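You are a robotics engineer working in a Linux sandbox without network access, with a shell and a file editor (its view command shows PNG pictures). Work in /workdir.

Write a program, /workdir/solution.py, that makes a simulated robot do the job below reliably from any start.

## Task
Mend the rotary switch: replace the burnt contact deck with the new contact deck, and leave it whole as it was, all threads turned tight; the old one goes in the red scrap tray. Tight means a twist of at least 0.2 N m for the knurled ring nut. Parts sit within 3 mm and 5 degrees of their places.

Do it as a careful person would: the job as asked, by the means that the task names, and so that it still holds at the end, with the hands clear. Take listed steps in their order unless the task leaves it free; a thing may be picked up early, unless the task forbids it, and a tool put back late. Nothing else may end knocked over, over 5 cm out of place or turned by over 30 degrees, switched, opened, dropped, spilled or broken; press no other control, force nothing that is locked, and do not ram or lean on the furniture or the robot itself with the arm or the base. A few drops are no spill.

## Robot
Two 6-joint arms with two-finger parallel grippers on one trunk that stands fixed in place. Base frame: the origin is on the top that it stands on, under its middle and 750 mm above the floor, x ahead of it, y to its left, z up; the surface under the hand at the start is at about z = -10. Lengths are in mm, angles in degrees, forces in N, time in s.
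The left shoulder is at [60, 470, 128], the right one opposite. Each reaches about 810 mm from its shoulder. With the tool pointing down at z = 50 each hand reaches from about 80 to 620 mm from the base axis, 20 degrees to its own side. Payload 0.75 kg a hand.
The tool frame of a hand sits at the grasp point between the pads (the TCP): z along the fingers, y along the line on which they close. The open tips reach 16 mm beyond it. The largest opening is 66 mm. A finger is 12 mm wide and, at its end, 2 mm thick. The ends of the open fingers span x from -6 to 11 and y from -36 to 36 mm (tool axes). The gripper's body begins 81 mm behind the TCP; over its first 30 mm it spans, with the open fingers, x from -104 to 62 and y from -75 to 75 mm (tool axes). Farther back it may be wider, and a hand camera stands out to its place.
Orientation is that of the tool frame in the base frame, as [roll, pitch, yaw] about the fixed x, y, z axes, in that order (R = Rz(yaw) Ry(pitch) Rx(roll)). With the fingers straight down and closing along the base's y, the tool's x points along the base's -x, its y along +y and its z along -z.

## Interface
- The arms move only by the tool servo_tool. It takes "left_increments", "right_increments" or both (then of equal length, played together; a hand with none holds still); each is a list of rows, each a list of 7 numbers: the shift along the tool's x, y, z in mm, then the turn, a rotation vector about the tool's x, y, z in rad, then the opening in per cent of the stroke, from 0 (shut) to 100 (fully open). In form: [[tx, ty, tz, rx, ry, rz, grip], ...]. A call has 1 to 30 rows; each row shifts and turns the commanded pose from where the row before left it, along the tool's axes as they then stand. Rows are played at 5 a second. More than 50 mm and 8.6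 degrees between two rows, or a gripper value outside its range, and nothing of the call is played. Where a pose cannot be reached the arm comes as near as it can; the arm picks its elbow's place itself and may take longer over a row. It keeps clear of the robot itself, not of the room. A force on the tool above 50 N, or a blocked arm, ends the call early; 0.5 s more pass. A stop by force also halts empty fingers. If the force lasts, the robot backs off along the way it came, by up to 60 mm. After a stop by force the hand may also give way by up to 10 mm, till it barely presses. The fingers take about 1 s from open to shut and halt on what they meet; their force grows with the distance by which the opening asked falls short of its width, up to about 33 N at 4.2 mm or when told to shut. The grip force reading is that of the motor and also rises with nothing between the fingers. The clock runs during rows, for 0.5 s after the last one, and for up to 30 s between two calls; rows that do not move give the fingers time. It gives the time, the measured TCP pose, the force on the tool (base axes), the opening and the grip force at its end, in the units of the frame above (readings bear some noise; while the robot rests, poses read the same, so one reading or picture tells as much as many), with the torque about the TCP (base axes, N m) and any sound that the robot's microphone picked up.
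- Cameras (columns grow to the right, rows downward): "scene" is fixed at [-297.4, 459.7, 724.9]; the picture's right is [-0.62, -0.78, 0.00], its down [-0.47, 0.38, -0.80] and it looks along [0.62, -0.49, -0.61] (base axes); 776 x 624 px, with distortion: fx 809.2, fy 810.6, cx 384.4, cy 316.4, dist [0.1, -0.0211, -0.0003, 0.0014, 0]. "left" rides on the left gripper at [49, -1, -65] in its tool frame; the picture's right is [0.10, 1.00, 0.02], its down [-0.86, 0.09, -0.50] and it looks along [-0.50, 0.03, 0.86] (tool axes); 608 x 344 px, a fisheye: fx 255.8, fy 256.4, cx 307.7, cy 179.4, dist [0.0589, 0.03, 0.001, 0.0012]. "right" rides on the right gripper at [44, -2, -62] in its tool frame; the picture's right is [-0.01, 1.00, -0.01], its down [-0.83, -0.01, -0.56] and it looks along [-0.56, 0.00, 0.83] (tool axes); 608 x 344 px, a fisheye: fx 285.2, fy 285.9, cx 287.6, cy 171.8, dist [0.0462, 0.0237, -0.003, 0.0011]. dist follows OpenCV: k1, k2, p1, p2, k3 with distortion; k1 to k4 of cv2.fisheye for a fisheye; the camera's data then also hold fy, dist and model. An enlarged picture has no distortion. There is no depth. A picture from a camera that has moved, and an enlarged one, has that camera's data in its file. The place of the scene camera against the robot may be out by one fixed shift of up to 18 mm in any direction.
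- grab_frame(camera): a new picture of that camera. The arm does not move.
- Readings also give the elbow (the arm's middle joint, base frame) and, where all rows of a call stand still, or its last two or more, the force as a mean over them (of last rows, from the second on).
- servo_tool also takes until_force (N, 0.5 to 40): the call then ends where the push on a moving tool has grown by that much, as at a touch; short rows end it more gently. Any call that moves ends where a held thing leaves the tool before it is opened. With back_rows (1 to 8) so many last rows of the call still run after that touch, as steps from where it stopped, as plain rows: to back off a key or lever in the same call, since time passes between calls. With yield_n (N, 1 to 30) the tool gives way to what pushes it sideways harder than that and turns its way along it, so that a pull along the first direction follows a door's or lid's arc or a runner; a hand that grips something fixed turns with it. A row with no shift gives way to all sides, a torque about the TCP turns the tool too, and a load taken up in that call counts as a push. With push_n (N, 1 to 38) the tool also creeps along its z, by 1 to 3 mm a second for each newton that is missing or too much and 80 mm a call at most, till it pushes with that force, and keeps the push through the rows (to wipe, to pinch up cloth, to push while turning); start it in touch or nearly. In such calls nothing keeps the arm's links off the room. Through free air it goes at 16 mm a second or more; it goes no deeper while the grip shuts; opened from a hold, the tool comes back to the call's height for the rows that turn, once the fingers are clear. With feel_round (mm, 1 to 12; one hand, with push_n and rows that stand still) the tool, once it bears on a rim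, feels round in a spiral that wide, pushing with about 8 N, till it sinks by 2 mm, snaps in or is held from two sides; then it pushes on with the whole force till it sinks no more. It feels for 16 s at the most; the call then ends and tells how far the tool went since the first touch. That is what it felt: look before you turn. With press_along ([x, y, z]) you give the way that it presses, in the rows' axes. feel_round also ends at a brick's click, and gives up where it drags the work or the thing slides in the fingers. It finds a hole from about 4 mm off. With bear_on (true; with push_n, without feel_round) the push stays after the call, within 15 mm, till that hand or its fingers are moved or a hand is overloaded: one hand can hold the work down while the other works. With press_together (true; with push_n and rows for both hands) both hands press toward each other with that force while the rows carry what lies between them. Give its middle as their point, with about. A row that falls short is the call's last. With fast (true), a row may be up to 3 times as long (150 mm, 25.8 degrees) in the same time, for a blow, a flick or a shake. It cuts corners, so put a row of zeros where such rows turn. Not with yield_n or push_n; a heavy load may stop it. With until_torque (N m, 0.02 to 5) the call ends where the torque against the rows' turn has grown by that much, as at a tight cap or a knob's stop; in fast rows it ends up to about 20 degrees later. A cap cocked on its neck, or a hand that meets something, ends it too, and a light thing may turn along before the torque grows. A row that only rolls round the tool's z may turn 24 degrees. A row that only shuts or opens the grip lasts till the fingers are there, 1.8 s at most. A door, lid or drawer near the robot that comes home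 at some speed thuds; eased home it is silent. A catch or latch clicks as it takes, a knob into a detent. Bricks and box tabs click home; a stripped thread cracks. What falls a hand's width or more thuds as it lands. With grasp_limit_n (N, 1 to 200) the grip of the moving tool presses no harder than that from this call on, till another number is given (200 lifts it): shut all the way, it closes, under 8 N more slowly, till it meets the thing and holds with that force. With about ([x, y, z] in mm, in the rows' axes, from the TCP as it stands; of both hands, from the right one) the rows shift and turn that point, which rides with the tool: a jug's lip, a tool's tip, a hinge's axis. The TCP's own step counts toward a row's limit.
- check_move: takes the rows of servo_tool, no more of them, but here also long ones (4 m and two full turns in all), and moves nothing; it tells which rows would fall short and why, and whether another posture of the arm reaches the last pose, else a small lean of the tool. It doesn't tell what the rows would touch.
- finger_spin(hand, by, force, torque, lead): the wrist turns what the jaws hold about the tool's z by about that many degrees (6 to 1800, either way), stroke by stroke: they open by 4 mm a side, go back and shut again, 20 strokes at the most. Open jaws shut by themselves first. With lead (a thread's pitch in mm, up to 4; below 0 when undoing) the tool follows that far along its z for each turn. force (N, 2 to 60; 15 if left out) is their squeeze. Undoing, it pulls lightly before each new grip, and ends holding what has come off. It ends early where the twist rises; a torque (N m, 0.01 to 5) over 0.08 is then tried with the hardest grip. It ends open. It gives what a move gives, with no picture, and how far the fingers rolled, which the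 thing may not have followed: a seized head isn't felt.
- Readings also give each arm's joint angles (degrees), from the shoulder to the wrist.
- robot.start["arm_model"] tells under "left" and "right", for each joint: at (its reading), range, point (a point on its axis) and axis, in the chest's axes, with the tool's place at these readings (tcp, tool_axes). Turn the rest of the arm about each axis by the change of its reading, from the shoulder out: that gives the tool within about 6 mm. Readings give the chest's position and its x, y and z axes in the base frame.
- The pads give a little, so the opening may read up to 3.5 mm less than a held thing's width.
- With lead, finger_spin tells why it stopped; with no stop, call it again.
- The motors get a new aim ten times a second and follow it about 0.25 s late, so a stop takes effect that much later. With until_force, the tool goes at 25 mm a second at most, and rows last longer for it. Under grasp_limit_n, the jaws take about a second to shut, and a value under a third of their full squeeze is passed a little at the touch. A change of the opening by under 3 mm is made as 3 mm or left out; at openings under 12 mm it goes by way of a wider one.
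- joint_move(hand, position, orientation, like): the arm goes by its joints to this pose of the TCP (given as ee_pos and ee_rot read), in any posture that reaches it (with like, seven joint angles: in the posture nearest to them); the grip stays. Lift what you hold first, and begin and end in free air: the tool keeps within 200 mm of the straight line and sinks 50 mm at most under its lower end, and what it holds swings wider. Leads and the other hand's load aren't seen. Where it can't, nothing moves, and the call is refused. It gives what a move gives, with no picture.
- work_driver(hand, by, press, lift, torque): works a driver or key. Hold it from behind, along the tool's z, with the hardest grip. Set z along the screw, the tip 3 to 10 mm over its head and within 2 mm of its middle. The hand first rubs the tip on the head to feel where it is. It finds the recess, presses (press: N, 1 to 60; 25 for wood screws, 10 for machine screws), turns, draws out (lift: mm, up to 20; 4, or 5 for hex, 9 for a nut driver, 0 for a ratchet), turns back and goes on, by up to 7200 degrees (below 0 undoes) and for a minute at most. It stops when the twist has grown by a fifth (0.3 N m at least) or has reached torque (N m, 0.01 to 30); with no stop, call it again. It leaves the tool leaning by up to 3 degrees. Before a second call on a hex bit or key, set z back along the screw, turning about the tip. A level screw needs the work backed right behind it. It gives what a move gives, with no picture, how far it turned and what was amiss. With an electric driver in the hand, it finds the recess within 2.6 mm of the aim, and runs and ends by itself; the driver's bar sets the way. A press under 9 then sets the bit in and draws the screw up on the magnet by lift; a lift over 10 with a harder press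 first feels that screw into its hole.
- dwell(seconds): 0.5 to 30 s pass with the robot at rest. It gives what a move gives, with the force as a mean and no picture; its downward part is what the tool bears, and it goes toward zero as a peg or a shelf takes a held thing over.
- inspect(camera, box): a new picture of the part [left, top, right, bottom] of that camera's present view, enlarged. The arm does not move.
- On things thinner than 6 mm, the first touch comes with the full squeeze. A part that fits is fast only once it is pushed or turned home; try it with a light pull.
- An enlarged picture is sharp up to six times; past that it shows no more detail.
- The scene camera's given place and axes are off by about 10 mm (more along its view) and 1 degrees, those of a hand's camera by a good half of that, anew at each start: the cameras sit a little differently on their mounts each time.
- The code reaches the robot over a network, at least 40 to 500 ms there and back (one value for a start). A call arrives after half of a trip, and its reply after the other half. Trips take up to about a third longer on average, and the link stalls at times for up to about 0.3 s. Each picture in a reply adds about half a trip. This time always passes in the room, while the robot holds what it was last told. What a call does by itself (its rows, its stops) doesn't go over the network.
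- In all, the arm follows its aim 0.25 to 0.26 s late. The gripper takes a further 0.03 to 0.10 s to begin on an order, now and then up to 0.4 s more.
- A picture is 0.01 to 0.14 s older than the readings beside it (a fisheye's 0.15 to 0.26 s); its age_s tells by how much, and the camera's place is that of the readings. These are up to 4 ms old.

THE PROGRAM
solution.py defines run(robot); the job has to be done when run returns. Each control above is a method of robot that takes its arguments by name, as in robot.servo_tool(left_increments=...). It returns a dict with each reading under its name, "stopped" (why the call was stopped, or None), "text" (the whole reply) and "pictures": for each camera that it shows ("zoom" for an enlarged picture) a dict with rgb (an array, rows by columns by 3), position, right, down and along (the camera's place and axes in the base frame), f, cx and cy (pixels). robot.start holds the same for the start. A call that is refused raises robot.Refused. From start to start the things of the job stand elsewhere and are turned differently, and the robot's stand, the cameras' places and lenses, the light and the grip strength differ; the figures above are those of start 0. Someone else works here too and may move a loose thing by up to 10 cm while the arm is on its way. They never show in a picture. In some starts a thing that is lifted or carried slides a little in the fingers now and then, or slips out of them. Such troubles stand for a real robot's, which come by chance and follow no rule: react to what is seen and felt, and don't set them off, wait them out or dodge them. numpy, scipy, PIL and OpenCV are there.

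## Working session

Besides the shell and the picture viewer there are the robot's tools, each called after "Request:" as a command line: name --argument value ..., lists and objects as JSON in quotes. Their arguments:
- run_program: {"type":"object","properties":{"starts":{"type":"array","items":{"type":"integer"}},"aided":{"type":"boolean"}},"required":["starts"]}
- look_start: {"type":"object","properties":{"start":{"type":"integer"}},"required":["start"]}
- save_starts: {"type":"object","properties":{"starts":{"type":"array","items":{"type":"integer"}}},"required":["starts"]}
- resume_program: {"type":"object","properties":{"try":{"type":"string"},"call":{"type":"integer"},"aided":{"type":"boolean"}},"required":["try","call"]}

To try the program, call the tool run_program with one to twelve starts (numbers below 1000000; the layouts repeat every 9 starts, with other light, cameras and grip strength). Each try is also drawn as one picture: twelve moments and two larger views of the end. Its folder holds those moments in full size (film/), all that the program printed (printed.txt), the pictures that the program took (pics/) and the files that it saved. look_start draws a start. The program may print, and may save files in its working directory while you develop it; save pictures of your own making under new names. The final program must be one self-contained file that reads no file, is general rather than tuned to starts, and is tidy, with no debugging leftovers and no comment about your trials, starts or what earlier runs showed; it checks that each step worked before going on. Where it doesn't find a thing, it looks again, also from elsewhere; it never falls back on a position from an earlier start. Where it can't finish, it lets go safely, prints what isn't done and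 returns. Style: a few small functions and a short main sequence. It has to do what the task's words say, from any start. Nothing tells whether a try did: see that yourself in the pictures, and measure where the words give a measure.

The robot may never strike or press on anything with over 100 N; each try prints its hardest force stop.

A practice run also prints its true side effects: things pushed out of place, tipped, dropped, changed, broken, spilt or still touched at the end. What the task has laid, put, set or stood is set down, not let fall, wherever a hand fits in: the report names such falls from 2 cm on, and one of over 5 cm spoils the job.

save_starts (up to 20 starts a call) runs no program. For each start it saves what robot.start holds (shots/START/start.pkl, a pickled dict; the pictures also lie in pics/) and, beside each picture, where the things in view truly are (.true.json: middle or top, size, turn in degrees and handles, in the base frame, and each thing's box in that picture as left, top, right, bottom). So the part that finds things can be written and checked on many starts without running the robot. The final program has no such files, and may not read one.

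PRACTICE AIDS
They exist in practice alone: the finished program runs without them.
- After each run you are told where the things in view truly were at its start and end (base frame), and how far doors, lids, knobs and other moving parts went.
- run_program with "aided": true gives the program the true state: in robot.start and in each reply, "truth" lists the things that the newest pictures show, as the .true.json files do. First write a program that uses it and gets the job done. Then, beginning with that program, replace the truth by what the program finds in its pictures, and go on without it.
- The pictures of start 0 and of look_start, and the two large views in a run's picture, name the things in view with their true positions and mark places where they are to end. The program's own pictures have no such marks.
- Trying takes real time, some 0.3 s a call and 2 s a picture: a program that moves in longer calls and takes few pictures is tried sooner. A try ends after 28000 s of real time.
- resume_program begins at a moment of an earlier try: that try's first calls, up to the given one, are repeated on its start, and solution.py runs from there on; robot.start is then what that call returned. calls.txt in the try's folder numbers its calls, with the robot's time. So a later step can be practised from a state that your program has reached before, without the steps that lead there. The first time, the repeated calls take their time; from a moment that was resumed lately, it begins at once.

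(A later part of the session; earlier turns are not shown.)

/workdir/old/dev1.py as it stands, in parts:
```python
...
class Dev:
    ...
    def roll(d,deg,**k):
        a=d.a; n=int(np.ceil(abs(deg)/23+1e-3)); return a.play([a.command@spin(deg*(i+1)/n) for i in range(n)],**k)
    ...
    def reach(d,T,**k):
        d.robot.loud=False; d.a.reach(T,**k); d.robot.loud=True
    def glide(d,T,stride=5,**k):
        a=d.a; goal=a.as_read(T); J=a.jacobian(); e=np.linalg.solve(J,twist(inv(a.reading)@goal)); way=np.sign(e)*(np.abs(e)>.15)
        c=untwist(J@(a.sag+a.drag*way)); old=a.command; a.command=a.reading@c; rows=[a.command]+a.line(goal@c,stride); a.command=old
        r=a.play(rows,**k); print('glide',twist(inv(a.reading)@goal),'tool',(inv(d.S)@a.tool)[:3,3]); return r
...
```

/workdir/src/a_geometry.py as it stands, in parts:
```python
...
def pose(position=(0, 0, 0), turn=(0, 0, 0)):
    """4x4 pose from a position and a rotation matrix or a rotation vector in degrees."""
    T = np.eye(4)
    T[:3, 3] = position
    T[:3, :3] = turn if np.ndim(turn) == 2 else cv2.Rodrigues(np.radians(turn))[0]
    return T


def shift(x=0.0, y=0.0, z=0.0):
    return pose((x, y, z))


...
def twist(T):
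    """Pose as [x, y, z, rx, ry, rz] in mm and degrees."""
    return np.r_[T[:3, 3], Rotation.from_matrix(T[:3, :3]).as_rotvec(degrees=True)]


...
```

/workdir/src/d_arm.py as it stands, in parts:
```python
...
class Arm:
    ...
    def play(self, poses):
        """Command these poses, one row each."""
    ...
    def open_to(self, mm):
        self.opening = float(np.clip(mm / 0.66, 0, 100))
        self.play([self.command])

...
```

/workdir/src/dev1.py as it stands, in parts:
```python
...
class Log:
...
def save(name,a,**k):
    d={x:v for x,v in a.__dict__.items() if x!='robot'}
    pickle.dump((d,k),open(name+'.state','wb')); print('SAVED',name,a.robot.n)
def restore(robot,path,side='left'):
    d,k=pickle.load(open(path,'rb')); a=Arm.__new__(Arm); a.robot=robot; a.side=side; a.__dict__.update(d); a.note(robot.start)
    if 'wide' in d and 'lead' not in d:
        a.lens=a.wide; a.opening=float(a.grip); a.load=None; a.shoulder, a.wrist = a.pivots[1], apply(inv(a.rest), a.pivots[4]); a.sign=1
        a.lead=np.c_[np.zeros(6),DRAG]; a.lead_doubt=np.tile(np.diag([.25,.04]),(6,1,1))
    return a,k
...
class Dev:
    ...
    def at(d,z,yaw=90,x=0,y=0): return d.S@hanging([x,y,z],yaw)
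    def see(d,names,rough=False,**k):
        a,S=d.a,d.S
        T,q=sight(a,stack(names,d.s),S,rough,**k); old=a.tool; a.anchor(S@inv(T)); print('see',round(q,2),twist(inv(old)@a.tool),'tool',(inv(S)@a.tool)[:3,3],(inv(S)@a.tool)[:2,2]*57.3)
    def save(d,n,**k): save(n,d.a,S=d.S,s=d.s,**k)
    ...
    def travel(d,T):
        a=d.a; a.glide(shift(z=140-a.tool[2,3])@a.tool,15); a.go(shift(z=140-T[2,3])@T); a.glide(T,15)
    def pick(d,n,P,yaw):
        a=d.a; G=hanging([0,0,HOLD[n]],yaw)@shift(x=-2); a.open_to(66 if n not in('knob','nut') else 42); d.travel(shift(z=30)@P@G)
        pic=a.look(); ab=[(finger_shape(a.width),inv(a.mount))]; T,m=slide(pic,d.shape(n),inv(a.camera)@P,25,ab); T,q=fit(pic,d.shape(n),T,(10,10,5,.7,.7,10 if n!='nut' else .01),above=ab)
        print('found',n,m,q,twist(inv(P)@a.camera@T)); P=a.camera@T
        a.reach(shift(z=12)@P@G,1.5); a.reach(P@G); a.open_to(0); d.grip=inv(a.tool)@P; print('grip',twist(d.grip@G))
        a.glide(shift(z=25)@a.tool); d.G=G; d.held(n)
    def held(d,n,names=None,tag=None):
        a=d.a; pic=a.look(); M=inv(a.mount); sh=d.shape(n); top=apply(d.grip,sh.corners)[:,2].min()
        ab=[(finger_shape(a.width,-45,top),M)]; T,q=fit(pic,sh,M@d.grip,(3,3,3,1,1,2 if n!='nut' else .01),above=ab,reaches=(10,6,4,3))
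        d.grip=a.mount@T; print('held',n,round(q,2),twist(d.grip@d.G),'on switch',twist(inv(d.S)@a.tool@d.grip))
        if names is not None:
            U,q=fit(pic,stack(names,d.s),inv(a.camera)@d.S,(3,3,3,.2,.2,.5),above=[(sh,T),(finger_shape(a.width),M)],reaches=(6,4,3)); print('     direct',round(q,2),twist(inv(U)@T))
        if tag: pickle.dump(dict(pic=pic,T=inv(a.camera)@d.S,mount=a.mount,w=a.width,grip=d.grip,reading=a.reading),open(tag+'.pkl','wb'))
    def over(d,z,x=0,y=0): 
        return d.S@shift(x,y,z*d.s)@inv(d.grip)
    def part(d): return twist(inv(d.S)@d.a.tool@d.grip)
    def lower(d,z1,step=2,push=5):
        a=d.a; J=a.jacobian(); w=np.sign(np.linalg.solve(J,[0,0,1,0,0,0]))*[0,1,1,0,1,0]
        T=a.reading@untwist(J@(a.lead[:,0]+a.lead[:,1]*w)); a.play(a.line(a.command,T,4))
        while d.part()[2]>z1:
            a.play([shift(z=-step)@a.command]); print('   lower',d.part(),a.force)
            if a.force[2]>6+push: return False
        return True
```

```bash
cd /workdir; cp runs/014_start1/printed.txt data/p014.txt; cat > solution.py <<'E'
import sys; sys.path.insert(0,'/workdir/src')
from dev1 import *
def run(robot):
    robot=Log(robot); a,k=restore(robot,'/workdir/runs/014_start1/tight.state'); S,s=k['S'],k['s']; d=Dev(robot,a,S,s)
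    a.glide(d.at(96,90)); a.reach(d.at(91,90)); a.roll(45); a.open_to(0)
    for j in range(22):
        a.roll(-4 if j>3 else -1); print('   turn',twist(inv(a.reading)@a.command)[5].round(2),a.torque[2],a.width)
    a.open_to(40); a.glide(d.at(125,90)); al=['burnt','plate','nut']; a.glide(d.at(112,90)); d.see(al,tag='k0')
    d.pick('knob',pose([216,228,-6],[0,0,-91]),90)
    d.travel(d.over(112)); a.reach(d.over(102)); d.held('knob',al,'k1'); d.save('knob',grip=d.grip,G=d.G)
    for x,y in [(0,0),(1.2,0),(-1.2,0),(0,1.2),(0,-1.2),(2.2,0),(0,2.2),(0,0)]:
        a.glide(d.over(104,x,y),free=False); a.reach(d.over(97.5,x,y),.8); print('TRY',x,y,d.part()); d.lower(80); d.held('knob',al)
    for i in range(6): a.play([shift(z=-1.2)@a.command]); print('push',d.part(),a.force)
    d.held('knob',al,'k2'); a.open_to(40); a.glide(d.at(140)); d.see(al+['knob'],tag='k3')
E
```

```text
(no output)
```

Request:
resume_program --try "014_start1" --call 527 --aided true

```text
start 1: the program ran to its end; ended at 888 s after 187 calls; force stops 1, the hardest at 102 N; side effects: none; picture: runs/015_start1/film.png
truly, at the start (base frame, mm): new contact deck middle [185.0, -53.0, 2.0], turned -48.0 degrees; scale plate middle [296.0, 90.0, 61.0], turned -84.0 degrees; knurled ring nut middle [296.0, 90.0, 72.0], turned -5.0 degrees; pointer knob middle [297.0, 90.0, 90.0], turned -84.0 degrees; burnt contact deck middle [296.0, 90.0, 50.0], turned -84.0 degrees; red scrap tray top [277.0, -198.0, -2.0], turned -100.0 degrees; red scrap tray middle [277.0, -198.0, 6.0], turned -100.0 degrees; switch leaflet middle [552.0, 61.0, 122.0], turned -89.0 degrees
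truly, at the end (base frame, mm): new contact deck middle [185.0, -53.0, 2.0], turned -48.0 degrees; scale plate middle [295.0, 90.0, 61.0], turned -85.0 degrees; knurled ring nut middle [290.0, 249.0, -1.0], turned -108.0 degrees; pointer knob middle [265.0, -4.0, 4.0], turned 88.0 degrees; burnt contact deck middle [296.0, 91.0, 50.0], turned -83.0 degrees; red scrap tray top [277.0, -198.0, -2.0], turned -100.0 degrees; switch leaflet middle [552.0, 61.0, 122.0], turned -89.0 degrees; red scrap tray middle [277.0, -198.0, 6.0], turned -100.0 degrees
-0.07] w 11.9 stops so far: 1, the hardest at 102 N
   lower [ 1.95 -1.23 93.86  0.08 -0.15  0.  ] [ 1.7 -2.9  6.8]
  #173 l t874.0 [295.0, 78.4, 121.5] [-176.6, -2.2, -169.8] F [6.1, -7.7, 13.1] M [0.51, 0.36, -0.07] w 11.9 stops so far: 1, the hardest at 102 N
   lower [ 1.53 -1.39 92.96  0.08 -0.15  0.  ] [ 6.1 -7.7 13.1]
held knob 0.18 [ 0.36  7.27  0.74  0.04 -0.4   0.19] on switch [ 1.51 -0.46 93.25  0.02 -0.15  0.01]
     direct 0.93 [ 1.43 -0.55 93.1   0.05 -0.19  0.11]
  #176 l t876.5 [295.0, 78.4, 121.5] [-176.5, -2.1, -169.8] F [6.0, -7.2, 15.8] M [0.68, 0.31, -0.07] w 11.9 stops so far: 1, the hardest at 102 N
push [ 1.57 -0.4  93.24  0.12 -0.25  0.  ] [ 6.  -7.2 15.8]
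  #177 l t877.4 [295.0, 78.4, 121.4] [-176.4, -2.1, -169.8] F [6.1, -7.1, 17.8] M [0.7, 0.32, -0.07] w 11.9 stops so far: 1, the hardest at 102 N
push [ 1.62 -0.4  93.13  0.12 -0.35  0.  ] [ 6.1 -7.1 17.8]
  #178 l t878.3 [295.0, 78.3, 121.4] [-176.3, -2.1, -169.8] F [5.1, -6.0, 16.8] M [0.73, 0.33, -0.04] w 11.9 stops so far: 1, the hardest at 102 N
push [ 1.78 -0.41 93.11  0.12 -0.45  0.  ] [ 5.1 -6.  16.8]
  #179 l t879.2 [295.0, 78.3, 121.4] [-176.2, -2.0, -169.8] F [5.0, -6.2, 19.0] M [0.78, 0.38, -0.09] w 11.9 stops so far: 1, the hardest at 102 N
push [ 1.83 -0.36 93.1   0.22 -0.55 -0.  ] [ 5.  -6.2 19. ]
  #180 l t880.1 [295.0, 78.3, 121.4] [-176.2, -2.0, -169.8] F [1.1, -1.9, 17.3] M [0.75, 0.36, -0.11] w 11.9 stops so far: 1, the hardest at 102 N
push [ 1.83 -0.36 93.1   0.22 -0.55 -0.  ] [ 1.1 -1.9 17.3]
  #181 l t881.0 [295.1, 78.0, 121.4] [-176.1, -2.0, -169.8] F [2.4, -2.5, 19.5] M [0.77, 0.42, -0.04] w 11.9 stops so far: 1, the hardest at 102 N
push [ 2.19 -0.29 93.09  0.22 -0.65 -0.  ] [ 2.4 -2.5 19.5]
held knob 0.16 [ 0.49  7.21  0.81  0.04 -0.41  0.09] on switch [ 2.26 -0.42 93.01  0.22 -0.64  0.1 ]
     direct 0.93 [ 2.15 -0.44 92.9   0.29 -0.66  0.21]
  #184 l t884.3 [294.3, 77.9, 111.9] [-176.9, -2.6, -169.6] F [2.6, -4.0, 6.1] M [0.41, 0.16, -0.03] w 39.7 heard: thud, thud stops so far: 1, the hardest at 102 N
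  #185 l t886.1 [291.6, 88.4, 133.5] [-177.5, -2.1, -169.8] F [5.9, -7.5, -3.3] M [-0.35, -0.08, 0.0] w 39.7 stops so far: 1, the hardest at 102 N
    glide [-0.09 -3.23  0.04 -0.73  2.71 -0.11] miss [-0.17 -1.78 -3.43  0.8  -0.29  0.19] [ 0.03 -0.4  -0.07  0.04 -0.38 -0.15] lead [ -0.02   0.67   0.3   -2.58   1.86 -22.98   0.2    0.91   0.55   0.19   0.34   0.17]
see 0.73 [ 0.05  0.19 -0.1   0.07 -0.01 -0.14] tool [ -2.12  -0.73 136.9 ] [-0.82  0.02]
```

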